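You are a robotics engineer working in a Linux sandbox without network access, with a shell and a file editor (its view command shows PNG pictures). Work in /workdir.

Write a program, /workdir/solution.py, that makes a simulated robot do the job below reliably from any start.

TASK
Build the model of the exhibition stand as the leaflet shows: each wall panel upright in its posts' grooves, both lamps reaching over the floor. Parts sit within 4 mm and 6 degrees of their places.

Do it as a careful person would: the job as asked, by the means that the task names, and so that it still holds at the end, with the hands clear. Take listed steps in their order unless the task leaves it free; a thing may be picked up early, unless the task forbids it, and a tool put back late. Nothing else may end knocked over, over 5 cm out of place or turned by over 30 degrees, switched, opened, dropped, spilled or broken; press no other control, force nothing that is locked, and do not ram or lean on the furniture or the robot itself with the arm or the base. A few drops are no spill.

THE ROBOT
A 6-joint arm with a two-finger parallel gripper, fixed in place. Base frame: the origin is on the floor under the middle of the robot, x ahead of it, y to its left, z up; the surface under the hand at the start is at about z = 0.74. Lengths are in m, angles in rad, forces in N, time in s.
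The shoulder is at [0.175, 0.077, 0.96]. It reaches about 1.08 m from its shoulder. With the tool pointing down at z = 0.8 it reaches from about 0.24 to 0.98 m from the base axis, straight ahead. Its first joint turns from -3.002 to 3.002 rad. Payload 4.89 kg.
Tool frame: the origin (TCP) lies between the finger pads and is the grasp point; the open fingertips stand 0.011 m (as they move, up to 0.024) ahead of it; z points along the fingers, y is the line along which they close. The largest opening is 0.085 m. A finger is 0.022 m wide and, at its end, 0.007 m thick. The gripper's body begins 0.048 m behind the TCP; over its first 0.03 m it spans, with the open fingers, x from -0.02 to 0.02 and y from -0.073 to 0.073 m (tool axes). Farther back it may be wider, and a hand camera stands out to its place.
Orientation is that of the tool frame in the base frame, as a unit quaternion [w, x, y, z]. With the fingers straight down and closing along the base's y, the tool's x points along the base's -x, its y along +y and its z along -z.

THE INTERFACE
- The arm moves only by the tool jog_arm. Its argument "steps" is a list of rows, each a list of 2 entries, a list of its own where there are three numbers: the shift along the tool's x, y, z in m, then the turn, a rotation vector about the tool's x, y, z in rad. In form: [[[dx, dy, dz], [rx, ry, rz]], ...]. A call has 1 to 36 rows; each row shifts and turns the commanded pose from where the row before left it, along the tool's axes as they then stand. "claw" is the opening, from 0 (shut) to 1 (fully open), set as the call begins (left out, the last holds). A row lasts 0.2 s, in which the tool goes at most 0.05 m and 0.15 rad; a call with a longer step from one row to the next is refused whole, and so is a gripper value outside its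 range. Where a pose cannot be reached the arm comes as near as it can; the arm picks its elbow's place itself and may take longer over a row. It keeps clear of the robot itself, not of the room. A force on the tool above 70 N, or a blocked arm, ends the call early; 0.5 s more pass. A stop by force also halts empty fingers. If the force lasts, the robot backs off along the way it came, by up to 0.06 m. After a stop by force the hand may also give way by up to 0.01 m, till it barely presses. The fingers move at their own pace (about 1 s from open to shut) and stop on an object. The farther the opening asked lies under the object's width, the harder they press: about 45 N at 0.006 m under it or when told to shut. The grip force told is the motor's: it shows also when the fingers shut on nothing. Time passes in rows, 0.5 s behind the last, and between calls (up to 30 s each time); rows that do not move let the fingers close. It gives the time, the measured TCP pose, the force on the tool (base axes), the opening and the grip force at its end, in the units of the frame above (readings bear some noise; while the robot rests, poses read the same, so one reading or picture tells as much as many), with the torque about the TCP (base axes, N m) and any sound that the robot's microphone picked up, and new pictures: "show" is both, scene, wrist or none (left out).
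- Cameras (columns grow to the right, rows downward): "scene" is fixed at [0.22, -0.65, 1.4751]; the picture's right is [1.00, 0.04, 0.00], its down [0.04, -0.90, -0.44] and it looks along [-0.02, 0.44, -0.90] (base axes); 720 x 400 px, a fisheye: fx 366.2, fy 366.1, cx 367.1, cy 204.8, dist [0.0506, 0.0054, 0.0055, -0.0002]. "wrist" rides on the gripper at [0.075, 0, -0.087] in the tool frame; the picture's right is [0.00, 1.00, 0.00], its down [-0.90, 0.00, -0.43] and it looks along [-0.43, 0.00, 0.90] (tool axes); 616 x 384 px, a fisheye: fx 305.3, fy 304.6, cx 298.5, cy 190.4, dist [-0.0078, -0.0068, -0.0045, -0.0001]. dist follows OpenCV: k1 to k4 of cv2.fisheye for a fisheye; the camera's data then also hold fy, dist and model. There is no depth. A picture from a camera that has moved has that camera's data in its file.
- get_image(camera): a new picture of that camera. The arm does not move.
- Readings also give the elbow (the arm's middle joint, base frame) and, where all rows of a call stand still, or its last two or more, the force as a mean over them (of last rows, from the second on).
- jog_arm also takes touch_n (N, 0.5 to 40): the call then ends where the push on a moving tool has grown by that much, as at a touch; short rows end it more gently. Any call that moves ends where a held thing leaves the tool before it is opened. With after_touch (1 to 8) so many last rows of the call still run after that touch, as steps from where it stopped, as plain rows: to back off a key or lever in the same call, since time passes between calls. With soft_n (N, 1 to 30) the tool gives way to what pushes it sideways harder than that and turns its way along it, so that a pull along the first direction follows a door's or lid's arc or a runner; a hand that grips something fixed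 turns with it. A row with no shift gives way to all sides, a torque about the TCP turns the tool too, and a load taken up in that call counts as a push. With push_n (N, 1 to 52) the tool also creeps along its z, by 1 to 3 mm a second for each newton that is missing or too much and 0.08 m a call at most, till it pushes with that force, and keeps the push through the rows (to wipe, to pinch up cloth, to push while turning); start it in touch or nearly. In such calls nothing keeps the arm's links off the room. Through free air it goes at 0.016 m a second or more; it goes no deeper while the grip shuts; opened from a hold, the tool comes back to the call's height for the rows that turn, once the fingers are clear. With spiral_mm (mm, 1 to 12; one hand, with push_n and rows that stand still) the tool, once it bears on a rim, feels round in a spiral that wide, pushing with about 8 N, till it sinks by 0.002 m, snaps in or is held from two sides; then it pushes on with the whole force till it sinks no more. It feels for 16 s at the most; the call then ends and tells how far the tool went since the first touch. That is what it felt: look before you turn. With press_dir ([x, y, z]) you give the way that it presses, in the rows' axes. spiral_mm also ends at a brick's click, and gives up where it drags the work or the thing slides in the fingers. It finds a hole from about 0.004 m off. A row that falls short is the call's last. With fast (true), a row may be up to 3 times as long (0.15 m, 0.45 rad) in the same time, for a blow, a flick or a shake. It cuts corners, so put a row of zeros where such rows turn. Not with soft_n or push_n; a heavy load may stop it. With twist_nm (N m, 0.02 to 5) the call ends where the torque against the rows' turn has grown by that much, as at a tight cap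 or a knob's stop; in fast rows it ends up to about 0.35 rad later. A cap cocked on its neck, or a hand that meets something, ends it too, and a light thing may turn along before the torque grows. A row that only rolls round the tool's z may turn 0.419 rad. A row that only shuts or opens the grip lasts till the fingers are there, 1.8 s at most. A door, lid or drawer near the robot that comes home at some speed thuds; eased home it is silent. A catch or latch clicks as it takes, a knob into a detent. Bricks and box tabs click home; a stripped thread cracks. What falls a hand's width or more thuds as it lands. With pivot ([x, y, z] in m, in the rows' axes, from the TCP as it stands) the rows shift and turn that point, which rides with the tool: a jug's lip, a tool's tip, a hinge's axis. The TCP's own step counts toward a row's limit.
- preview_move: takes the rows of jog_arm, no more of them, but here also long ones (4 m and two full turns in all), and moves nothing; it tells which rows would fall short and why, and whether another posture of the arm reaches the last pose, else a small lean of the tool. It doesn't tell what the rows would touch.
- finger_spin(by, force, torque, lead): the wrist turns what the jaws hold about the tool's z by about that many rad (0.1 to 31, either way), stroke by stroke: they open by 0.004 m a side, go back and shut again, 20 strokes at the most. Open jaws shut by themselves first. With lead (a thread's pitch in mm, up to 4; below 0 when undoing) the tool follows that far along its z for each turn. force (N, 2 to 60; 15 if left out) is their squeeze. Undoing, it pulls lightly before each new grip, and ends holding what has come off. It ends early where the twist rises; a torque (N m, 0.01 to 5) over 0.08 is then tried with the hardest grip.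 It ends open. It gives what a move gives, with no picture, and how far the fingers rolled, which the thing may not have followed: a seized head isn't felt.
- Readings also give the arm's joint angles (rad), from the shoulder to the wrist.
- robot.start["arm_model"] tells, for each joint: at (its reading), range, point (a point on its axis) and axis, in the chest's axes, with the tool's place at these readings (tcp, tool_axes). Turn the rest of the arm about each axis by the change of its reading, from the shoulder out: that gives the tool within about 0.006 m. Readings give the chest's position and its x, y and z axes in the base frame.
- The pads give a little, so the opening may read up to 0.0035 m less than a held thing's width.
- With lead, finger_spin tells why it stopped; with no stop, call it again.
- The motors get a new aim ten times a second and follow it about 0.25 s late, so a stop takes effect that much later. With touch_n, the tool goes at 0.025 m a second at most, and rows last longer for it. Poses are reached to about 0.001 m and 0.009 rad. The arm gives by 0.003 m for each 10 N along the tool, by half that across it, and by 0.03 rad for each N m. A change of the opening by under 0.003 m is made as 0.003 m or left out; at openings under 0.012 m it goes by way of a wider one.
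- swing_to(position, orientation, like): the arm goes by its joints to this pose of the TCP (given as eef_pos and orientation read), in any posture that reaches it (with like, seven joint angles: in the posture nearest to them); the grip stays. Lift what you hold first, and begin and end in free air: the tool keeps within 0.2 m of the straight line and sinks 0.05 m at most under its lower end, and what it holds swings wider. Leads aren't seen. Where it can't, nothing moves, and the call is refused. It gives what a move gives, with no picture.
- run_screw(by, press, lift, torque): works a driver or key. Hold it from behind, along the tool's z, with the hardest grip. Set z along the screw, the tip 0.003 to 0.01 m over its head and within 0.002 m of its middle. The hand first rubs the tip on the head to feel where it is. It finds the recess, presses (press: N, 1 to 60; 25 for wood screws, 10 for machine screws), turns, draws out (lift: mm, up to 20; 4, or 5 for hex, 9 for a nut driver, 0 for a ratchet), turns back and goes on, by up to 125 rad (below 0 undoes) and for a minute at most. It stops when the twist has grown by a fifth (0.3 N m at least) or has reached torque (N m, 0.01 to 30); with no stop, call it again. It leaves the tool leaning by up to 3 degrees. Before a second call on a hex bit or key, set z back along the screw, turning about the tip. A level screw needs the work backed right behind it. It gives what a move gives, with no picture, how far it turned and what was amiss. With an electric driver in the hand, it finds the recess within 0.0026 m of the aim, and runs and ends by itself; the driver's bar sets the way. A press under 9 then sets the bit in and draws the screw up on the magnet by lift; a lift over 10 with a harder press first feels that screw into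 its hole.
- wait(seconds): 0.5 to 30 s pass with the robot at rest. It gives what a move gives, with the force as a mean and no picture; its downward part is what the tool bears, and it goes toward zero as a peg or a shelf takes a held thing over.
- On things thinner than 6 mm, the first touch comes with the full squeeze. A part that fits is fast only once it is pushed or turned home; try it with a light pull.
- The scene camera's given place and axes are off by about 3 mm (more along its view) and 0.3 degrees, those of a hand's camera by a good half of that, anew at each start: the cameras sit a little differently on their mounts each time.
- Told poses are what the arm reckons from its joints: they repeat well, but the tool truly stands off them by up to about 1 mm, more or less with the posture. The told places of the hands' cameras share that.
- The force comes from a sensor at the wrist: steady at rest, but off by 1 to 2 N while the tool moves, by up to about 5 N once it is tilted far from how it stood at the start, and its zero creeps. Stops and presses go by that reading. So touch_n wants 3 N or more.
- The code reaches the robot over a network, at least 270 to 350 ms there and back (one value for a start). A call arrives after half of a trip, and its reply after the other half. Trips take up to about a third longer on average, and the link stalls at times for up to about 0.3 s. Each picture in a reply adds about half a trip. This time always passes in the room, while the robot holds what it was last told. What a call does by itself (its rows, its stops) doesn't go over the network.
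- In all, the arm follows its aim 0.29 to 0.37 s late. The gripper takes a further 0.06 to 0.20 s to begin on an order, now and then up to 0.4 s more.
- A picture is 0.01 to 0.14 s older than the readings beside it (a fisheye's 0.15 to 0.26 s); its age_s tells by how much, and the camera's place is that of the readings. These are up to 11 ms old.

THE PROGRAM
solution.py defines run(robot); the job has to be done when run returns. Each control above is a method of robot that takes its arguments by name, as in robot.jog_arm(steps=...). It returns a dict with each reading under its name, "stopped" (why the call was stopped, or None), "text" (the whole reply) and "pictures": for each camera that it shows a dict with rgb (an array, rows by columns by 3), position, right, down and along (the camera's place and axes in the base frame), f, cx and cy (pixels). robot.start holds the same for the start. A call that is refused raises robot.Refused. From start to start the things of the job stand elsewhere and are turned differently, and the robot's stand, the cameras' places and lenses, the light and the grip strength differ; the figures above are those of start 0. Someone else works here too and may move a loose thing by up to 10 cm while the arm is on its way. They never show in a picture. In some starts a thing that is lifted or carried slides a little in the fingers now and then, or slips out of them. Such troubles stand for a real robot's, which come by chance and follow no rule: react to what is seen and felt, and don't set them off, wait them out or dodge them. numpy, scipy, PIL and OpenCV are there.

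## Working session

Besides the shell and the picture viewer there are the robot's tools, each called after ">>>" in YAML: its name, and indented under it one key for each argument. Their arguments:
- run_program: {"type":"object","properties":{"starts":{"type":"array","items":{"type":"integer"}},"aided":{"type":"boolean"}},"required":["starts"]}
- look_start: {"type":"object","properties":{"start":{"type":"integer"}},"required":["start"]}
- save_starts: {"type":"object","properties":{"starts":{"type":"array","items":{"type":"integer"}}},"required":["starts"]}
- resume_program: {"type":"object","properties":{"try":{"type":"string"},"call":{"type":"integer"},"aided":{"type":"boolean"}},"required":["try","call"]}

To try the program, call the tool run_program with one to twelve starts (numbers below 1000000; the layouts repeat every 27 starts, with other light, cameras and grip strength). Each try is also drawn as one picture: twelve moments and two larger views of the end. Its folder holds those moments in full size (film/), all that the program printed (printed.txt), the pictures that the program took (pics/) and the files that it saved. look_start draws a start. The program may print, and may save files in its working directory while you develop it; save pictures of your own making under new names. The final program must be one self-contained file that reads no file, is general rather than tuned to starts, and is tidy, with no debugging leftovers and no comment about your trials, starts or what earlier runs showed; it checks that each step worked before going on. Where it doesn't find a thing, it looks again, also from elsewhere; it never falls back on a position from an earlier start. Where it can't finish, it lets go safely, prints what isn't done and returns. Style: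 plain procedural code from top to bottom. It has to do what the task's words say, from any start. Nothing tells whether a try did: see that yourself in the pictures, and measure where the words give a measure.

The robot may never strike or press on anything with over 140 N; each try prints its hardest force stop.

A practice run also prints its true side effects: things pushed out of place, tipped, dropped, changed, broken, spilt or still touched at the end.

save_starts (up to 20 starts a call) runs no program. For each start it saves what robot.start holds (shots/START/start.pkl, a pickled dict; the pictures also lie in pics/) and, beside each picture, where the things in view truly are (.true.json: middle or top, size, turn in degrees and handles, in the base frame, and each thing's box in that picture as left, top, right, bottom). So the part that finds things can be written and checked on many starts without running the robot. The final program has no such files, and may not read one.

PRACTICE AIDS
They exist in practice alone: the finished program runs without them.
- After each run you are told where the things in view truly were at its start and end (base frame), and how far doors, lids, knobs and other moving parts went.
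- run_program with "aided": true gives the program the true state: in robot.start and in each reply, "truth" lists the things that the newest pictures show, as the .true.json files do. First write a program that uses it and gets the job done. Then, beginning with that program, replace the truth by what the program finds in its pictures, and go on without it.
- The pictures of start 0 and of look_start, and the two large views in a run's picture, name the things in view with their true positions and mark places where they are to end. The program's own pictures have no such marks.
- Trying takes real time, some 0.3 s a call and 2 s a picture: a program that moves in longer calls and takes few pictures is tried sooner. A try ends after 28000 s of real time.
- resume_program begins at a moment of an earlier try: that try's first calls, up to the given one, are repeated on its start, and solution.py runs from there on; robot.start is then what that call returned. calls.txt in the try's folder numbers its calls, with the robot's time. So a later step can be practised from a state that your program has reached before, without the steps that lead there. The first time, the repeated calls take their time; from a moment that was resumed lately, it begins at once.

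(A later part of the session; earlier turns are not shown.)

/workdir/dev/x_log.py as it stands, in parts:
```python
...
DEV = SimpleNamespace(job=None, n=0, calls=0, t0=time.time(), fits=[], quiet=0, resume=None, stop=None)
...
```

```bash
cd /workdir/dev; cat src/87_ahead.py src/90_run.py; cat build.py x_log.py x_res.py x_drop.py
```

```text
# ---------------------------------------------------------------- thinking ahead

FLOOR_HOOKS = seat(1.7, -40.2, 22, -6.3)


def easiest(job, parts, goal, depth):
    return next(ranked_plans(job, parts, goal, depth), SimpleNamespace(part=parts[0], cost=np.inf))


def imagined(job, shift):
    """A copy of what is known, with the floor shifted."""
    later = copy.copy(job)
    later.things = [copy.copy(thing) for thing in job.things]
    later.floor = later.things[job.things.index(job.floor)]
    set_floor(later, moved(job.floor.pose, shift))
    return later


def rehearse(later, tasks):
    """Builds on in an imagined world.  Gives each goal with its easiest plan, before the part is put there."""
    for kind, place in tasks:
        if spare(later, kind):
            goal = later.floor.pose @ place
            plan = easiest(later, spare(later, kind), goal, PARTS[kind].depth)
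            yield goal, plan
            plan.part.seat, plan.part.pose = place, goal


def gaps_round(kind, poses, obstacles):
    """For each pose, the room between such a thing and the obstacles."""
    return np.min([gaps(np.array(poses) @ T, np.tile(half, (len(poses), 1)), obstacles)
                   for T, half in outline_boxes(kind, np.eye(4))], axis=0)


def in_floors_way(job, shift):
    """The things that the floor would come too near to, if it were shifted."""
    things = []
    for thing in job.things:
        before, after = gaps_round("floor", [job.floor.pose, moved(job.floor.pose, shift)],
                                   outline_boxes(thing.kind, thing.pose))
        if thing is not job.floor and after < min(before - MM, (12 if thing.kind in LOOSE else 4) * MM):
            things.append(thing)
    return things


def floor_shift(job, tasks):
    """A short shift of the bare floor towards the robot, if its far seats are hard to reach; else zero."""
    def costs(shift):
        later = imagined(job, shift)
        later.things = [thing for thing in later.things if thing.kind not in LOOSE]
        return np.minimum([plan.cost for _, plan in rehearse(later, tasks)] + [0], 4 * HARD)

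    def effort(shift):
        things = in_floors_way(job, shift)
        if any(thing.kind not in LOOSE for thing in things) or not on_bench(job, "floor", [moved(job.floor.pose, shift)]):
            return np.inf
        return costs(shift).sum() + len(things)

    none = np.zeros(3)
    if job.floor_drawn or any(thing.seat is not None for thing in job.things) or costs(none).max() < HARD:
        return none
    bearing = bearing_of(job, job.floor.pose[:3, 3])[1]
    shifts = [-length * turn(Z * (bearing + side))[:3, 0] for length in (0.03, 0.044) for side in (0, -0.35, 0.35)]
    return min([none] + shifts, key=effort)


def free_spots(job, later, part, twin):
    """Poses on the bench that are free for a part both now and later, the roomiest first.
    One that has fallen over may also be laid down another way.  A panel stands only in its slot."""
    if part.kind in PANELS:
        return [part.home]
    rests = [np.eye(4)] if is_upright(part.pose) else rests_of(part.kind)
    places = job.chance.permutation([spot for spot in job.bench.spots if bearing_of(job, spot)[0] < 0.85])
    poses = np.array([flat_pose(*place[:2], job.level, job.chance.uniform(-np.pi, np.pi)) @ job.chance.choice(rests)
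                      for place in places for _ in range(12 if part.kind == "beam" else 1)])
    poses = poses[on_bench(job, part.kind, poses)]
    free = gaps_round(part.kind, poses, obstacles_but(job, part)[1:] + obstacles_but(later, twin)[1:])
    merit = free - 0.1 * np.maximum([bearing_of(job, T[:3, 3])[0] - 0.72 for T in poses], 0)
    return [poses[k] for k in np.argsort(-merit, kind="stable") if free[k] > 10 * MM]


def plan_aside(job, part, later, twin, goal, bound):
    """A plan and a spot to set a part down on, from where it will cost less than the bound to bring to its goal."""
    obstacles, shift = obstacles_but(job, part), way_out(job, part)
    if all(hand_strain(job, grasp, part.pose @ grasp.taking, shift, obstacles) == np.inf
           for grasp in grasps_of(part.kind, not is_upright(part.pose))):
        return None
    rated = []
    for twin.pose in free_spots(job, later, part, twin)[:40]:
        cost = easiest(later, [twin], goal, PARTS[part.kind].depth).cost
        if cost < bound:
            rated.append((cost + easiest(job, [part], twin.pose, depth_in_rack(job, twin.pose)).cost, twin.pose))
    twin.pose = part.pose
    for cost, spot in sorted(rated, key=lambda pair: pair[0])[:5]:
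        plan = choose_plan(job, [part], spot, depth_in_rack(job, spot)) if cost < np.inf else None
        if plan:
            return plan, spot @ plan.spin
    return None


def make_room(job, tasks, shift, in_the_way):
    """Sets aside the first part that is in the way, or that would be hard to get at when its turn comes.
    Tells whether there was one."""
    later = imagined(job, shift)
    for goal, plan in rehearse(later, tasks):
        part = job.things[later.things.index(plan.part)]
        if part in in_the_way or (plan.cost > HARD and not rack_round(job, part.pose)):
            found = plan_aside(job, part, later, plan.part, goal, np.inf if part in in_the_way else plan.cost - 2)
            if found:
                plan, spot = found
                take(job, plan)
                set_down(job, spot @ turn(Z * yaw_of(plan.grasp.tool @ job.hold)))
                job.bad_grasps.pop()
                return True
    return False


def hook_grips(job, shift):
    """Tool poses in the floor's frame with the open fingertips on the bottoms of two pockets."""
    for tilt, heading in itertools.product(np.radians((0, 20, 30)), (np.pi / 2, -np.pi / 2)):
        corner = turn(Z * heading)[:3, 0] * (14 * np.sin(tilt) - 11) * MM
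        grip = FLOOR_HOOKS @ upright_tool(corner, heading, tilt) @ pose((-0.011, 0, -fingertip_ahead(FULL_OPENING)))
        poses = [moved(job.floor.pose @ grip, shift * share + Z * height) for share in (0, 1) for height in (0, 0.04)]
        yield strain(job, poses, hand_boxes(FULL_OPENING), obstacles_but(job, job.floor)) + 4 * tilt, grip


def draw_floor(job, shift):
    """Sets the fingers into the pockets of the table and the counter, grips what is between and draws the floor."""
    grip = min(hook_grips(job, shift), key=lambda pair: pair[0])[1]
    for attempt in range(8):
        view = snap(job, way_to(job, moved(job.floor.pose @ grip, Z * 0.035), FULL_OPENING), claw=1)
        if not measure_floor(job, view, FLOOR_HOOKS):
            job.floor.doubtful = True
            return
        target = moved(job.floor.pose @ grip, np.r_[job.chance.normal(0, min(0.4 * attempt, 1.2) * MM, 2), 0])
        glide(job, line(job.aim, moved(target, Z * 0.012), 0.008))
        feel(job, moved(target, -Z * 3 * MM), 5, MM)
        if job.tool[2, 3] < target[2, 3] + 3 * MM:
            job.floor_drawn = job.floor.doubtful = True
            jog(job, [moved(job.aim, Z * (job.tool[2, 3] + 0.5 * MM - job.aim[2, 3]))])
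            jog(job, [job.aim], claw=0.8)
            start = job.tool[:3, 3]
            feel(job, moved(job.aim, shift), 35, 4 * MM)
            set_floor(job, moved(job.floor.pose, job.tool[:3, 3] - start))
            jog(job, [job.aim], claw=1)
        glide(job, line(job.aim, moved(job.aim, Z * 0.035), 0.008))
        if job.floor_drawn:
            return
    job.floor_drawn = True
    raise Trouble("the fingers do not get into the floor's pockets")


# ---------------------------------------------------------------- the job

def neighbours(job, part):
    """The posts and loose parts that stand close to a part, the nearest first."""
    near = [(gaps_round(part.kind, [part.pose], outline_boxes(thing.kind, thing.pose))[0], thing)
            for thing in job.things if thing is not part and thing.seat is None and thing.kind in LOOSE + ["post"]]
    return [thing for gap, thing in sorted(near, key=lambda pair: pair[0]) if gap < 0.05]


def do_next(job):
    """Does the one thing that is due: clears up after a failed step, makes room, or builds in the next part.
    Within one of the leaflet's steps, a part that cannot be had yet waits for the others."""
    tasks, doubtful = open_tasks(job), [thing for thing in job.things if thing.doubtful]
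    if job.held:
        return free_hand(job)
    if doubtful:
        return find_again(job, doubtful[0])
    first = tasks[0][0]
    if not spare(job, first):
        note_missing(job, look_over_bench(job, job.chance.uniform(-0.6, 0.6)))
    if not spare(job, first):
        raise Trouble(f"the {first} is not to be seen")
    shift = floor_shift(job, tasks)
    if make_room(job, tasks, shift, in_floors_way(job, shift)):
        return None
    if np.any(shift):
        return draw_floor(job, shift)
    step = next(dict(step) for step in STEPS if first in dict(step))
    for kind, place in tasks:
        if kind in step and spare(job, kind):
            plan = choose_plan(job, spare(job, kind), job.floor.pose @ place, PARTS[kind].depth)
            if plan:
                return build_in(job, plan, place)
    if not any(make_room(job, tasks, shift, [thing]) for thing in neighbours(job, spare(job, first)[0])):
        raise Trouble(f"there is no way to bring the {first} to its place")
    return None


def build(job):
    """Goes on till all is built and checked, or till several tries in a row have led no further."""
    outcomes, fewest = [], np.inf
    while open_tasks(job) or any(thing.doubtful for thing in job.things):
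        if len(open_tasks(job)) < fewest:
            outcomes, fewest = [], len(open_tasks(job))
        try:
            do_next(job)
            outcomes.append(None)
        except (Trouble, job.robot.Refused) as trouble:
            print(f"Trouble: {trouble}.")
            outcomes.append(str(trouble))
        if len(outcomes) > 24 or (outcomes[-1] and outcomes.count(outcomes[-1]) > 4):
            return


def withdraw(job):
    """Puts down what is still held and takes the hand up, clear of everything."""
    if job.held:
        try:
            free_hand(job)
        except Trouble:
            if job.held:
                feel(job, moved(job.aim, Z * (job.level - job.aim[2, 3])), 4, 4 * MM)
                let_go(job)
    radius, bearing = bearing_of(job, (job.floor.pose if job.floor else job.aim)[:3, 3])
    glide(job, way_to(job, upright_tool(polar(job, max(radius - 0.17, 0.4), bearing, 1.15), bearing)))


def run(robot):
    job = begin(robot)
    for stage in (survey, build, withdraw):
        try:
            if stage is not build or job.bench:
                stage(job)
        except (Trouble, robot.Refused) as trouble:
            print(f"Trouble: {trouble}.")
    undone = [kind for kind, _ in open_tasks(job)] + [t.kind for t in job.things if t.doubtful and t.seat is not None]
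    print("Not done: " + ", ".join(undone) + "." if undone else "The stand is built.")
#!/usr/bin/env python3
"""build.py [extra.py ...]: concatenates src/*.py (and dev extras) into solution.py"""
import glob,sys
parts=sorted(glob.glob('/workdir/dev/src/*.py'))+sys.argv[1:]
open('/workdir/solution.py','w').write(''.join(open(f).read() for f in parts))


# ======== dev logging
import pickle, time, os
np.set_printoptions(suppress=True, linewidth=220, precision=2)
DEV = SimpleNamespace(job=None, n=0, calls=0, t0=time.time(), fits=[], quiet=0, resume=None, stop=None)
def show(T): return f"{(T[:3,3]*1000).round(1)} yaw {yaw_of(T)/DEG:.1f} tilt {(T[:2,2]/DEG).round(1)}"
def tw(T): return f"{(T[:3,3]*1000).round(2)} {(turn_vector(T)/DEG).round(2)}"
def P(*a): print(f"[{DEV.calls}]", *a, file=open('log.txt', 'a'))
class Counting:
    def __init__(s, r): s._r = r
    def __getattr__(s, k):
        v = getattr(s._r, k)
        if k in ('jog_arm', 'preview_move', 'wait', 'get_image'):
            def f(**kw):
                DEV.calls += 1
                r = v(**kw)
                if k == 'jog_arm':
                    print(DEV.calls, len(kw['steps']), {a: b for a, b in kw.items() if a != 'steps'}, r['eef_pos'], r['contact_force'], r['ft_torque'], r['grip_width'], (r['stopped'] or '')[:60], file=open('jogs.txt', 'a'))
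                if k == 'jog_arm' and r['stopped'] and 'as much as was asked' not in r['stopped']: P('   STOPPED', r['stopped'], r['contact_force'], r['grip_width'])
                if k == 'jog_arm':
                    for l in r['text'].split('\n'):
                        if 'sound' in l or 'heard' in l or 'thud' in l: P('   SOUND', l)
                return r
            return f
        return v
def wrap(name, after=None, before=None):
    f = globals()[name]
    def g(*a, **k):
        b = before(*a, **k) if before else None
        try: r = f(*a, **k)
        except Trouble as e:
            if name in ('do_next', 'survey', 'way_to', 'withdraw'): P('  TROUBLE in', name, e)
            raise
        if after: after(r, b, *a, **k)
        return r
    globals()[name] = g
def dump_view(v, job):
    d = {k: x for k, x in v.items() if isinstance(k, str) and k not in ('slopes', 'tones', 'rgb', 'truth')}
    d['png'] = cv2.imencode('.png', v['rgb'])[1]
    d['things'] = [(t.kind, t.pose.copy(), t is job.held) for t in job.things]; d['hold'] = getattr(job, 'hold', None); d['calls'] = DEV.calls
    d['truth'] = job.reply.get('truth'); d['reply'] = {k: x for k, x in job.reply.items() if k not in ('pictures', 'truth')}; d['cam'] = camera_pose(job.reply['pictures']['wrist'])
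    os.makedirs('v', exist_ok=True); pickle.dump(d, open(f'v/{DEV.calls:04d}.pkl', 'wb'))
wrap('snap', lambda r, b, job, *a, **k: dump_view(r, job))
wrap('best_in', lambda r, b, job, views, kind, *a, **k: P('  best', kind, round(r[0], 2), show(r[1]) if r[1] is not None else ''))
wrap('calibrate', lambda r, b, *a: P('  calibrate', len(a[0]), show(r[0]), tw(r[1])))
def checkpoint(job):
    if job.held: return
    d = {k: v for k, v in vars(job).items() if k not in ('robot', 'reply', 'grasp')}
    d['things'] = [(t.kind, t.pose, t.seat, t.doubtful, t.home) for t in job.things]; d['floor'] = job.things.index(job.floor)
    os.makedirs('c', exist_ok=True); pickle.dump(d, open(f'c/{DEV.calls:04d}.pkl', 'wb'))
def restore(robot, f):
    d = pickle.load(open(f, 'rb')); job = SimpleNamespace(**d); job.robot = robot
    job.things = [Thing(*t) for t in d['things']]; job.floor = job.things[d['floor']]; job.reply = robot.start
    DEV.calls = int(f[-8:-4]); return job
def _next(job):
    checkpoint(job); P('=====', [k for k, _ in open_tasks(job)][:1], 'held', job.held and job.held.kind, 'doubt', [t.kind for t in job.things if t.doubtful], round(time.time() - DEV.t0), 's')
    if DEV.stop and DEV.stop(job): raise SystemExit
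wrap('do_next', None, _next)
wrap('take', lambda r, b, job, plan: P('  took', round(job.width * 1e3, 1), tw(job.grasp.tool @ job.hold)), lambda job, r: P('  plan', r.part.kind, round(float(r.cost), 1), tw(r.grasp.tool), round(r.grasp.opening, 3)))
wrap('way_to'); wrap('survey'); wrap('withdraw')
wrap('set_down', None, lambda job, goal: P('  SET_DOWN', job.held.kind, show(goal)))
wrap('draw_floor', lambda r, b, job, shift: P('  drawn', tw(job.floor.pose @ inverse(b)), show(job.floor.pose)), lambda job, shift: (P('  DRAW', shift * 1e3, show(job.floor.pose)), job.floor.pose)[1])
wrap('confirm', lambda r, b, job, thing, views, *a: P('  confirm', thing.kind, len(views), round(r[0], 2), tw(inverse(thing.pose) @ r[1])))
wrap('measure_hold', lambda r, b, job, view, *a: P('  hold', np.round(r, 2), tw(job.hold @ inverse(b))), lambda job, view, *a: job.hold)
wrap('measure_floor', lambda r, b, job, view, place: P('  floor', r, round(DEV.agree, 2), tw(inverse(b) @ job.floor.pose @ place)), lambda job, view, place: job.floor.pose @ place)
wrap('measure_seat', lambda r, b, job, view, kind, place: place[2, 3] > 0.027 and P('  seat', tw(inverse(job.floor.pose @ place) @ r)))
wrap('steer', lambda r, b, job, wanted: P('  steer', DEV.calls - b, tw(inverse(wanted) @ job.tool @ job.hold)), lambda *a: DEV.calls)
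wrap('poke', lambda r, b, job, goal, depth: P('  POKE', job.held.kind, r, tw(inverse(goal) @ job.tool @ job.hold), job.reply['contact_force']))
def _fit(r, b, *a, **k): DEV.agree = r[1]
wrap('fit', _fit)
_run = run
def run(robot):
    robot = Counting(robot)
    if DEV.resume:
        job = restore(robot, DEV.resume); globals()['begin'] = lambda r: job; globals()['survey'] = lambda j: None
    try: _run(robot)
    except SystemExit: pass
    P('END', round(time.time() - DEV.t0))
DEV.resume='/workdir/runs/027_start301/c/0203.pkl'
DEV.stop=lambda job: open_tasks(job)[0][0]!='post' and not any(t.doubtful for t in job.things)
_restore=restore
def restore(robot,f):
    job=_restore(robot,f)
    for t in job.things:
        if not is_upright(t.pose): t.doubtful=True
    return job


# ======== dev harness: the program lets parts fall by itself, to practise picking them up again
DEV.odds = {'post': 0.55, 'panel': 0.45, 'lamp': 0.7, 'beam': 0.6, 'table': 0.5, 'tower': 0.5, 'plinth': 0.5, 'counter': 0.6}
DEV.dropped, DEV.skip, DEV.ghosts, DEV.current, DEV.dice = [], [], [], None, None
_put_in = put_in
def put_in(job, place):
    kind, depth = job.held.kind, PARTS[job.held.kind].depth
    if DEV.dice is None: DEV.dice = np.random.default_rng(int(job.floor.pose[0, 3] * 1e6) % 100000)
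    if job.held not in DEV.dropped and DEV.current is None:
        DEV.dropped.append(job.held)
        if DEV.dice.random() < DEV.odds[kind.split()[-1]]:
            sight = sighting_pose(job, job.floor.pose @ place, depth)
            above = lifts(job, sight, laden_boxes(job.width, job.held.kind, job.hold), obstacles_but(job, job.held))
            rows = way_to(job, above[min(1, len(above) - 1)])
            k = int(DEV.dice.uniform(0.15, 0.95) * len(rows)) + 1
            glide(job, rows[:k])
            DEV.current = (job.held, kind, len(open_tasks(job)), DEV.calls)
            P('DROP', kind, k, len(rows), show(job.tool @ job.hold))
            jog(job, (rows + [rows[-1]] * 3)[k:k + 2], claw=claw_for(job.width + 0.008))
            jog(job, [job.aim], claw=0)
            raise Trouble('still held?')
    return _put_in(job, place)
_spare, _open_tasks = spare, open_tasks
def spare(job, kind): return [t for t in _spare(job, kind) if t not in DEV.ghosts]
def open_tasks(job): return [(k, p) for k, p in _open_tasks(job) if not any(p is q for q in DEV.skip)]
def build(job):
    outcomes = []
    while open_tasks(job) or any(thing.doubtful for thing in job.things):
        before = len(open_tasks(job))
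        try:
            do_next(job); outcomes.append(None)
        except (Trouble, job.robot.Refused) as trouble:
            outcomes.append(str(trouble))
        if len(open_tasks(job)) < before: outcomes = []
        if DEV.current and DEV.current[0].seat is not None and not DEV.current[0].doubtful:
            P('RECOVERED', DEV.current[1], 'dropped at', DEV.current[3], 'calls', DEV.calls - DEV.current[3]); DEV.current = None
        if outcomes and (len(outcomes) > 12 or (outcomes[-1] and outcomes.count(outcomes[-1]) > 1 + ('no way' not in outcomes[-1]))) and not job.held:
            P('GIVEN UP', DEV.current and DEV.current[1:], outcomes)
            if not open_tasks(job): return
            kind, place = open_tasks(job)[0]
            DEV.skip.append(place)
            ghost = DEV.current[0] if DEV.current else (spare(job, kind) + [None])[0]
            DEV.ghosts.append(ghost)
            for t in job.things: t.doubtful = False
            DEV.current, outcomes = None, []
wrap('find_again', lambda r, b, job, thing: P('  FOUND', thing.kind, show(thing.pose), 'truth', [(t['centre'], t['yaw'], t['tilt']) for t in job.reply.get('truth') or [] if thing.kind.split()[0] in t['name'] and (t['tilt'] or thing.kind != 'post')], 'mid', carry(thing.pose, middle_of(SHAPES[thing.kind])).round(3).tolist()))
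```

```bash
cd /workdir/runs/036_start402; tail -42 log.txt | cut -c1-200; ls c | tail -12; tail -8 calls.txt; head -3 calls.txt
```

```text
[283]   plan lamp 1.9 [-0.   -0.   33.84] [-127.28  127.28    0.  ] 0.04
[284]   confirm lamp 1 0.87 [0.1  0.37 0.37] [-0.01  0.01 -0.02]
[288]   took 22.4 [0.   0.04 0.55] [-0.12  0.    0.  ]
[291]   hold 0.72 [-0.07  0.26 -0.11] [-0.01  0.62  0.05]
[291]   floor True 0.78 [-0.55 -0.41 -0.36] [-0.   -0.02  0.2 ]
[291]   seat [-0.16  0.16 -0.  ] [0. 0. 0.]
[296]   steer 4 [-0.71  0.16 -0.32] [-0.04 -0.06 -0.15]
[297]   POKE lamp True [-0.64  0.23 -0.12] [-0.04 -0.06 -0.15] [-0.1, 0.0, 0.0]
[299]   floor True 0.87 [0.15 0.31 0.25] [-0.   0.  -0.1]
[299]   confirm lamp 1 0.79 [-0.5   0.03 -0.4 ] [-0.13 -0.09  0.15]
[299] ===== ['lamp'] held None doubt [] 1382 s
[300]   plan lamp 4.8 [ -0.   -10.13  30.45] [-106.02  106.02   35.47] 0.04
[301]   confirm lamp 1 0.93 [-0.21  0.76  0.47] [-0.07  0.    0.27]
[305]   took 22.4 [-0.   -0.14  1.18] [-0.23  0.   -0.  ]
[308]   hold 0.78 [-0.15  0.29 -0.44] [ 0.02  0.15 -0.06]
[308]   floor True 0.64 [-0.4  -0.18  0.07] [-0.03 -0.04 -0.03]
[308]   seat [-0.05 -0.39 -0.  ] [0. 0. 0.]
[310]   steer 1 [-0.25 -0.04  0.39] [-0.09  0.22  0.05]
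[311]   POKE lamp True [-0.33  0.63 -0.05] [0.27 0.15 0.19] [0.1, -0.4, 1.4]
[313]   floor True 0.75 [-0.17 -0.12  0.18] [-0.    0.01  0.06]
[313]   confirm lamp 1 0.89 [-0.24  0.72 -0.63] [-0.2   0.08  0.27]
[313] ===== ['beam'] held None doubt [] 1425 s
[314]   plan beam 1.0 [-60.     0.    32.16] [  0. 180.   0.] 0.028
[315]   confirm beam 1 0.96 [0.14 0.1  0.74] [-0.   -0.05 -0.06]
[319]   took 9.9 [-0.01  0.    0.31] [0.   0.05 0.  ]
[320]    STOPPED stopped in row 6: the held thing left the tool; the commanded pose is now the measured one [-0.1, 0.6, -0.4] 0.0
[320]   TROUBLE in do_next the beam slipped out of the fingers
[320] ===== ['beam'] held beam doubt [] 1436 s
[320] ===== ['beam'] held None doubt ['beam'] 1436 s
[323]   confirm beam 3 0.34 [-7.04  7.36 -0.12] [ 0.   -0.01  0.84]
[323]   best beam 0.25 [201.5 542.6 739.9] yaw -38.2 tilt [ 0.1 -0. ]
[323] ===== ['beam'] held None doubt [] 1463 s
[323]   TROUBLE in do_next there is no way to bring the beam to its place
[323] ===== ['beam'] held None doubt [] 1465 s
[323]   TROUBLE in do_next there is no way to bring the beam to its place
[323] ===== ['beam'] held None doubt [] 1467 s
[323]   TROUBLE in do_next there is no way to bring the beam to its place
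[323] ===== ['beam'] held None doubt [] 1470 s
[323]   TROUBLE in do_next there is no way to bring the beam to its place
[323] ===== ['beam'] held None doubt [] 1472 s
[323]   TROUBLE in do_next there is no way to bring the beam to its place
[324] END 1487
0180.pkl
0187.pkl
0190.pkl
0209.pkl
0227.pkl
0246.pkl
0264.pkl
0282.pkl
0299.pkl
0313.pkl
0320.pkl
0323.pkl
317 930.2 s jog_arm
318 932.0 s jog_arm
319 933.4 s jog_arm
320 935.5 s jog_arm
321 940.0 s jog_arm
322 943.9 s jog_arm
323 949.7 s jog_arm
324 979.4 s jog_arm
1 1.3 s jog_arm
2 4.3 s jog_arm
3 7.7 s jog_arm
```

```bash
cd /workdir/dev; cat t102.py wd.py t103.py; cat drops.py | head -40
```

```text
"""dry planning after real drops; found poses are cached"""
from wd import *
from drops import drops
import os
for run,n,kind,views,job,part,tr in [c for c in drops(sys.argv[3]) if len(sys.argv)<5 or any(a in f'{c[0]}:{c[1]}:{c[2]}' for a in sys.argv[4:])][int(sys.argv[1])::int(sys.argv[2])]:
    f=f'cache/found_{run}_{n}.pkl'; t=time.time()
    first=load_job(run)
    for a,b in zip(job.things,first.things):
        if a.kind in PANELS: R=[r for r in job.things if r.kind=='panel rack'][0].pose; a.home=min((R@seat(x,y,4) for x,y in SLOTS['panel rack']),key=lambda T:apart(T,b.pose)[0])
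    if not os.path.exists(f):
        pickle.dump(best_anyhow(job,views,kind,carry(part.pose,middle_of(SHAPES[kind])),0.25,[part]),open(f,'wb'))
    r,T=pickle.load(open(f,'rb'))
    if r<FAINT: print(run[-3:],n,kind,'not found',round(r,2)); continue
    if kind=='post': T=max(T,T@turned_about(middle_of(SHAPES['post']),X*np.pi),key=lambda U:2*U[2,2]+bearing_of(job,U[:3,3])[0])
    part.pose,part.doubtful,part.seat=T,False,None; LOG.clear()
    # earlier ghosts of the harness
    tasks=open_tasks(job); first=[i for i,(k,p) in enumerate(tasks) if any(k in dict(s) and kind in dict(s) for s in STEPS)][0]
    skip=[p for k,p in tasks[:first]]
    ot=dbg.open_tasks; dbg.open_tasks=lambda j:[(k,p) for k,p in ot(j) if not any(p is q for q in skip)]
    sd=dbg.set_down
    def sd2(job,goal):
        LOG.append(f'[w{job.plan.grasp.width*1e3:.0f} up{goal[2,2]:.1f}]')
        sd(job,goal)
    dbg.set_down=sd2
    try:
        for k in range(12):
            if part.seat is None: do_next(job)
    except Trouble as e: LOG.append('NO')
    dbg.open_tasks=ot; dbg.set_down=sd
    print(run[-3:],n,kind,f'{r:.2f} up {T[2,:3].round(2)} r {bearing_of(job,T[:3,3])[0]:.2f} z {(carry(T,middle_of(SHAPES[kind]))[2]-job.level)*1e3:.0f}',*LOG,'OK' if part.seat is not None else '--',round(time.time()-t),flush=True)
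from dbg import *
import dbg,time
dbg.robot_allows=lambda *a:True
def world(s):
    th,arm,level,gain=pickle.load(open(f'/workdir/dev/cache/world_{s}.pkl','rb'))
    job=SimpleNamespace(arm=arm,level=level,held=None,things=[Thing(k,T) for k,T in th],gain=gain,chance=np.random.default_rng(0),bad_grasps=[],floor_drawn=False,bench=pickle.load(open(f'/workdir/dev/cache/bench_{s}.pkl','rb')))
    job.floor=job.things[0]
    b=bearing_of(job,job.floor.pose[:3,3])[1]
    job.aim=job.tool=upright_tool(polar(job,0.5,b,1.15),b); job.width=.085
    return job
import os
LAY=[s for s in range(27) if os.path.exists(f'/workdir/dev/cache/world_{s}.pkl')]
def tilt_of(g): return round(float(np.arcsin(np.clip(g.tool[2,0],-1,1))/DEG))

LOG=[]
def _take(job,plan): job.hold=inverse(plan.grasp.tool); job.held=plan.part; job.plan=plan; job.bad_grasps.append(np.eye(4))
def _set_down(job,goal):
    LOG.append(f'ASIDE:{job.held.kind[:4]}{job.plan.cost:.1f}'); job.held.pose=goal; job.held=None
def _build_in(job,plan,place):
    if plan.cost>3: LOG.append(f'{plan.part.kind[:3]}{plan.cost:.1f}/{tilt_of(plan.grasp)}')
    plan.part.seat=place@plan.spin; settle_parts(job)
def _draw(job,shift):
    c,g=min(hook_grips(job,shift),key=lambda p:p[0]); left=[t.kind for t in in_floors_way(job,shift)]
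    LOG.append(f'DRAW{np.linalg.norm(shift)*1e3:.0f}({c:.1f}){left or ""}'); set_floor(job,moved(job.floor.pose,shift)); job.floor_drawn=True
    if hasattr(job,'hook'): job.hook(job)
dbg.take,dbg.set_down,dbg.build_in,dbg.draw_floor=_take,_set_down,_build_in,_draw
def dry(job):
    LOG.clear(); t=time.time()
    for k in range(35):
        if not open_tasks(job): break
        try: do_next(job)
        except Trouble as e: LOG.append('TROUBLE '+str(e)); break
    return ' '.join(LOG)+f' left {len(open_tasks(job))} {time.time()-t:.0f}s'
from wd import *
from drops import drops
for run,n,kind,views,job,part,tr in [c for c in drops('03[45]*') if f'{c[0][-3:]}:{c[1]}' in ('348:225','350:341')]:
    first=load_job(run)
    for a,b in zip(job.things,first.things):
        if a.kind in PANELS: R=[r for r in job.things if r.kind=='panel rack'][0].pose; a.home=min((R@seat(x,y,4) for x,y in SLOTS['panel rack']),key=lambda T:apart(T,b.pose)[0])
    part.pose=pickle.load(open(f'cache/found_{run}_{n}.pkl','rb'))[1]; obs=obstacles_but(job,part)
    print(run, 'panel up dir vs radial', (np.arctan2(*part.pose[1::-1,2])-bearing_of(job,part.pose[:3,3])[1])/DEG, 'home r',bearing_of(job,part.home[:3,3])[0])
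    for g in grasps_of(kind,True):
        if g.width>.08 and g.penalty==min(h.penalty for h in grasps_of(kind,True) if h.tool is g.tool):
            o=[]
            for T in (part.pose@g.tool,part.home@g.tool,part.home@turn(Z*np.pi)@g.tool):
                j,r=joints_for(job.arm,[T]); o.append(f'reach {r[0]*1e3:.0f} gap {clearance(job.arm,j,hand_boxes(.085),obs)[0]*1e3:.0f} z{T[2,2]:.1f}')
            print(round(g.penalty,1),(g.tool[:3,3]*1e3).round(),g.tool[2,0].round(1),'|'.join(o))
ims=[overall(rv('034_start348',226),1,it=[]),overall(rv('035_start350',342),1,it=[]),overall(rv('035_start350',300),1,it=[]),overall(rv('035_start352',323),1,it=[])]
save(tile(ims,2))
from dbg import *
import re
def drops(pat='035*'):
    """(run, call, kind, views, job, part, truth) for every first find_again after a drop / slip"""
    for d in sorted(glob.glob(f'/workdir/runs/{pat}')):
        run=d.split('/')[-1]; L=open(d+'/log.txt').read()
        for m in re.finditer(r'\[(\d+)\]   TROUBLE in do_next the ([a-z ]+) slipped out',L):
            n,kind=int(m.group(1)),m.group(2)
            ns=[int(f[-8:-4]) for f in sorted(glob.glob(d+'/v/*.pkl'))]
            mine=[k for k in ns if n<k<=n+3]
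            if not mine: continue
            views=[rv(run,k) for k in mine]
            c=pickle.load(open(f'{d}/c/{n:04d}.pkl','rb')); job=SimpleNamespace(**c)
            job.things=[Thing(*t) for t in c['things']]; job.floor=job.things[c['floor']]
            part=[t for t in job.things if t.doubtful and t.kind==kind][0]
            tr={}
            for k in [k for k in ns if n<k<=n+11]:
                for t in rv(run,k)['truth'] or []:
                    if KIND.get(t['name'])==kind and k<=n+3+8*(not tr):
                        c0=np.array(t['centre'])
                        if all(np.linalg.norm(carry(o.pose,middle_of(SHAPES[kind]))-c0)>0.012 for o in job.things if o is not part and o.kind==kind): tr=t
                if tr: break
            yield run,n,kind,views,job,part,tr
if __name__=='__main__':
    for run,n,kind,views,job,part,tr in drops(sys.argv[1] if len(sys.argv)>1 else '035*'):
        print(run,n,kind,len(views),part.pose[:2,3].round(3),tr and (tr['centre'],tr['yaw'],tr['tilt'],tr['foot_top_z']))
```

```bash
cd /workdir/dev; cat > x_res.py <<'E'
DEV.resume='/workdir/runs/036_start402/c/0320.pkl'
E
python3 build.py x_log.py x_res.py; python3 -c "import ast;ast.parse(open('/workdir/solution.py').read())"
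```

```text
(no output)
```

>>> resume_program:
  try: "036_start402"
  call: 320

```text
start 402: the program ran to its end; ended at 1357 s after 107 calls; force stops 0; side effects: none; picture: runs/037_start402/film.png
truly, at the start (base frame, m): model floor middle [0.385, 0.675, 0.754], turned -48.0 degrees; grooved post middle [0.562, 0.449, 0.821], turned -45.0 degrees; grooved post middle [0.598, 0.414, 0.821], turned -45.0 degrees; grooved post middle [0.598, 0.484, 0.821], turned -45.0 degrees; grooved post middle [0.633, 0.449, 0.821], turned -45.0 degrees; grooved post middle [0.633, 0.52, 0.821], turned -45.0 degrees; grooved post middle [0.668, 0.484, 0.821], turned -45.0 degrees; white wall panel middle [0.1, 0.765, 0.804], turned -45.0 degrees; orange wall panel middle [0.143, 0.807, 0.804], turned -45.0 degrees; teal wall panel middle [0.185, 0.85, 0.804], turned -45.0 degrees; purple wall panel middle [0.225, 0.89, 0.804], turned -45.0 degrees; model counter middle [0.703, 0.551, 0.766], turned 165.0 degrees; model plinth middle [0.795, 0.682, 0.765], turned -85.0 degrees; model tower middle [0.696, 0.399, 0.778], turned -135.0 degrees; model table middle [0.507, 0.245, 0.769], turned -46.0 degrees; fascia beam middle [0.209, 0.561, 0.751], turned -44.0 degrees
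truly, at the end (base frame, m): model floor middle [0.385, 0.675, 0.754], turned -47.0 degrees; grooved post middle [0.546, 0.636, 0.823], turned 43.0 degrees; grooved post middle [0.411, 0.511, 0.823], turned -48.0 degrees; grooved post middle [0.484, 0.704, 0.823], turned -48.0 degrees; grooved post middle [0.224, 0.715, 0.823], turned -47.0 degrees; grooved post middle [0.36, 0.839, 0.823], turned -48.0 degrees; grooved post middle [0.422, 0.771, 0.823], turned -47.0 degrees; white wall panel middle [0.454, 0.737, 0.828], turned -48.0 degrees; orange wall panel middle [0.516, 0.669, 0.828], turned -47.0 degrees; teal wall panel middle [0.392, 0.805, 0.828], turned -47.0 degrees; purple wall panel middle [0.292, 0.777, 0.828], turned -137.0 degrees; model counter middle [0.4, 0.593, 0.788], turned -48.0 degrees; model plinth middle [0.35, 0.765, 0.787], turned -138.0 degrees; model tower middle [0.469, 0.636, 0.8], turned 133.0 degrees; model table middle [0.329, 0.685, 0.791], turned 29.0 degrees; fascia beam middle [0.318, 0.613, 0.9], turned 133.0 degrees
Trouble: the beam has slid along between the fingers.
Trouble: the beam has slid along between the fingers.
Trouble: the beam has slid along between the fingers.
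Trouble: the beam has slid along between the fingers.
The stand is built.
```

```bash
cd /workdir/runs/037_start402; cut -c1-190 log.txt
```

```text
[320] ===== ['beam'] held None doubt ['beam'] 632 s
[323]   confirm beam 3 0.37 [-6.88  7.26 -0.2 ] [0.01 0.02 0.8 ]
[323]   best beam 0.24 [201.4 542.9 740. ] yaw -38.3 tilt [ 0.1 -0. ]
[323] ===== ['beam'] held None doubt [] 660 s
[324]   plan beam 5.2 [-65.92  22.08  11.  ] [ -15.7   119.27 -119.27] 0.04
[325]   confirm beam 1 0.91 [ 1.18 -0.92  0.04] [-0.09 -0.04  0.31]
[329]   took 22.0 [ 0.42 -0.74  0.  ] [ 0.   -0.    0.18]
[329]   SET_DOWN beam [503.7 268.3 888.9] yaw 63.2 tilt [ 51.1 -25.9]
[333]   hold 0.22 [-30.29  -0.13   6.95] [-0.1   0.77 -0.29]
[333]   TROUBLE in do_next the beam has slid along between the fingers
[333] ===== ['beam'] held beam doubt [] 718 s
[333]   SET_DOWN beam [208.9 550.7 749.9] yaw -38.3 tilt [-35.5 -45. ]
[337]   hold 0.31 [10.73  0.36 40.79] [-0.07  0.79 -0.16]
[337]   TROUBLE in do_next the beam has slid along between the fingers
[337] ===== ['beam'] held beam doubt [] 733 s
[337]   SET_DOWN beam [208.9 550.7 749.9] yaw -38.3 tilt [-35.5 -45. ]
[340]   hold 0.28 [ 6.04 -0.78 23.1 ] [-0.15  0.53 -0.65]
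[342]   steer 1 [ 0.2   0.08 -0.11] [ 0.14  0.26 -0.09]
[343]   POKE beam False [-0.71 -6.34 -0.03] [0.11 0.26 0.16] [-0.1, 0.2, 3.1]
[346]   hold 0.26 [-0.08  0.22  0.19] [-0.03 -0.07 -0.03]
[348]   steer 1 [-0.42  0.45  0.16] [ 0.16  0.3  -0.02]
[349]   POKE beam False [-0.68 -6.18 -0.07] [0.07 0.4  0.13] [-0.7, 0.7, 1.3]
[353]   confirm beam 1 0.73 [ 4.47 -1.58  0.27] [ 0.04 -0.36 -0.95]
[353] ===== ['beam'] held None doubt [] 767 s
[354]   plan beam 6.4 [-60.    22.86  11.  ] [90. -0. -0.] 0.04
[356]   confirm beam 1 0.61 [ 1.6  -0.14  0.54] [0.04 0.06 0.52]
[360]   took 22.0 [-0.36  1.27  0.  ] [ 0.  -0.  -0.1]
[360]   SET_DOWN beam [302.7 481.7 888.9] yaw 28.4 tilt [-27.3  50.4]
[364]   hold 0.44 [ 1.37 -1.09 -3.46] [-2.88 -8.74  0.19]
[364]   TROUBLE in do_next the beam has slid along between the fingers
[364] ===== ['beam'] held beam doubt [] 826 s
[364]   SET_DOWN beam [213.2 546.3 748.2] yaw -38.6 tilt [-35.7 -44.8]
[368]   hold 0.57 [-0.25  0.08  5.22] [ 0.    1.19 -0.04]
[368]   TROUBLE in do_next the beam has slid along between the fingers
[368] ===== ['beam'] held beam doubt [] 841 s
[368]   SET_DOWN beam [213.2 546.3 748.2] yaw -38.6 tilt [-35.7 -44.8]
[370]   hold 0.62 [0.4  0.28 0.32] [ 0.01 -2.96 -0.15]
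[372]   steer 1 [0.15 0.12 0.3 ] [0.28 0.31 0.37]
[373]   POKE beam True [0.42 1.52 0.49] [0.1  0.31 0.2 ] [-0.8, 0.2, 1.5]
[375]   confirm beam 1 0.9 [-6.45  0.59  0.43] [-0.03  0.21 -0.29]
[375] ===== ['beam'] held None doubt [] 854 s
[376]   plan beam 6.4 [-0.   22.86 11.  ] [  -0.    127.28 -127.28] 0.04
[378]   confirm beam 1 0.92 [ 3.17 -0.31 -0.47] [ 0.13 -0.07  1.05]
[382]   took 22.0 [-0.46  0.75  0.  ] [ 0.   -0.    0.23]
[382]   SET_DOWN beam [550.8 260.6 888.9] yaw 104.4 tilt [55.5 14.2]
[386]   hold 0.89 [-0.15  0.3  -1.32] [0.   0.51 0.14]
[389]   steer 2 [ 0.34 -0.4   0.06] [-0.23 -0.21  0.06]
[390]   POKE beam True [ 1.56 -0.36 -0.58] [-0.41 -0.16  0.12] [-0.9, -2.9, 6.2]
[392]   confirm beam 1 0.83 [ 0.62  0.09 -0.44] [ 0.16 -0.08  0.19]
[392] ===== ['beam'] held None doubt [] 930 s
[393]   plan beam 8.1 [-70.72   0.    27.72] [  0. 135.   0.] 0.028
[394]   confirm beam 1 0.8 [-0.42  2.17  1.83] [-0.31 -0.53 -0.46]
[398]   took 9.9 [-0.53  0.    0.39] [ 0. -0.  0.]
[398]   SET_DOWN beam [717.5 287.3 739.8] yaw 58.5 tilt [0. 0.]
[401]   hold 0.69 [-0.86  0.52  2.12] [ 0.04  0.82 -0.01]
[403]   steer 1 [-0.26  0.17 -0.32] [ 0.17 -0.03  0.04]
[404]   POKE beam True [-0.34  0.16  0.81] [ 0.19 -0.21  0.11] [-1.2, -0.4, 0.8]
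[406]   confirm beam 1 0.86 [-0.61 -0.12  0.06] [ 0.    0.04 -0.05]
[406] ===== ['beam'] held None doubt [] 971 s
[407]   plan beam 1.0 [-60.     0.    32.16] [  0. 180.   0.] 0.028
[408]   confirm beam 1 0.87 [ 0.14 -0.34  0.43] [-0.01 -0.03 -0.03]
[412]   took 9.9 [-0.22  0.   -0.42] [0.   0.23 0.  ]
[415]   hold 0.8 [-0.78  0.3  -1.15] [ 0.    0.97 -0.11]
[415]   floor True 0.76 [ 0.28  0.34 -0.12] [ 0.   -0.03 -0.03]
[415]   seat [ 0.04 -0.1  -0.  ] [0. 0. 0.]
[419]   steer 3 [-0.61 -0.1   0.48] [-0.07 -0.06  0.01]
[420]   POKE beam False [ 0.1  -0.38  3.02] [-0.1  -0.57  0.01] [-0.4, 0.5, 2.1]
[423]   floor True 0.88 [-0.5  -0.36  0.45] [ 0.03  0.02 -0.05]
[423]   confirm beam 1 0.92 [-0.06 -0.3  -0.43] [ 0.07 -0.44 -0.08]
[423] ===== [] held None doubt ['beam'] 1016 s
[426]   confirm beam 3 0.83 [-0.3  -0.47  0.23] [-0.32  0.01  0.01]
[427] END 1024
```

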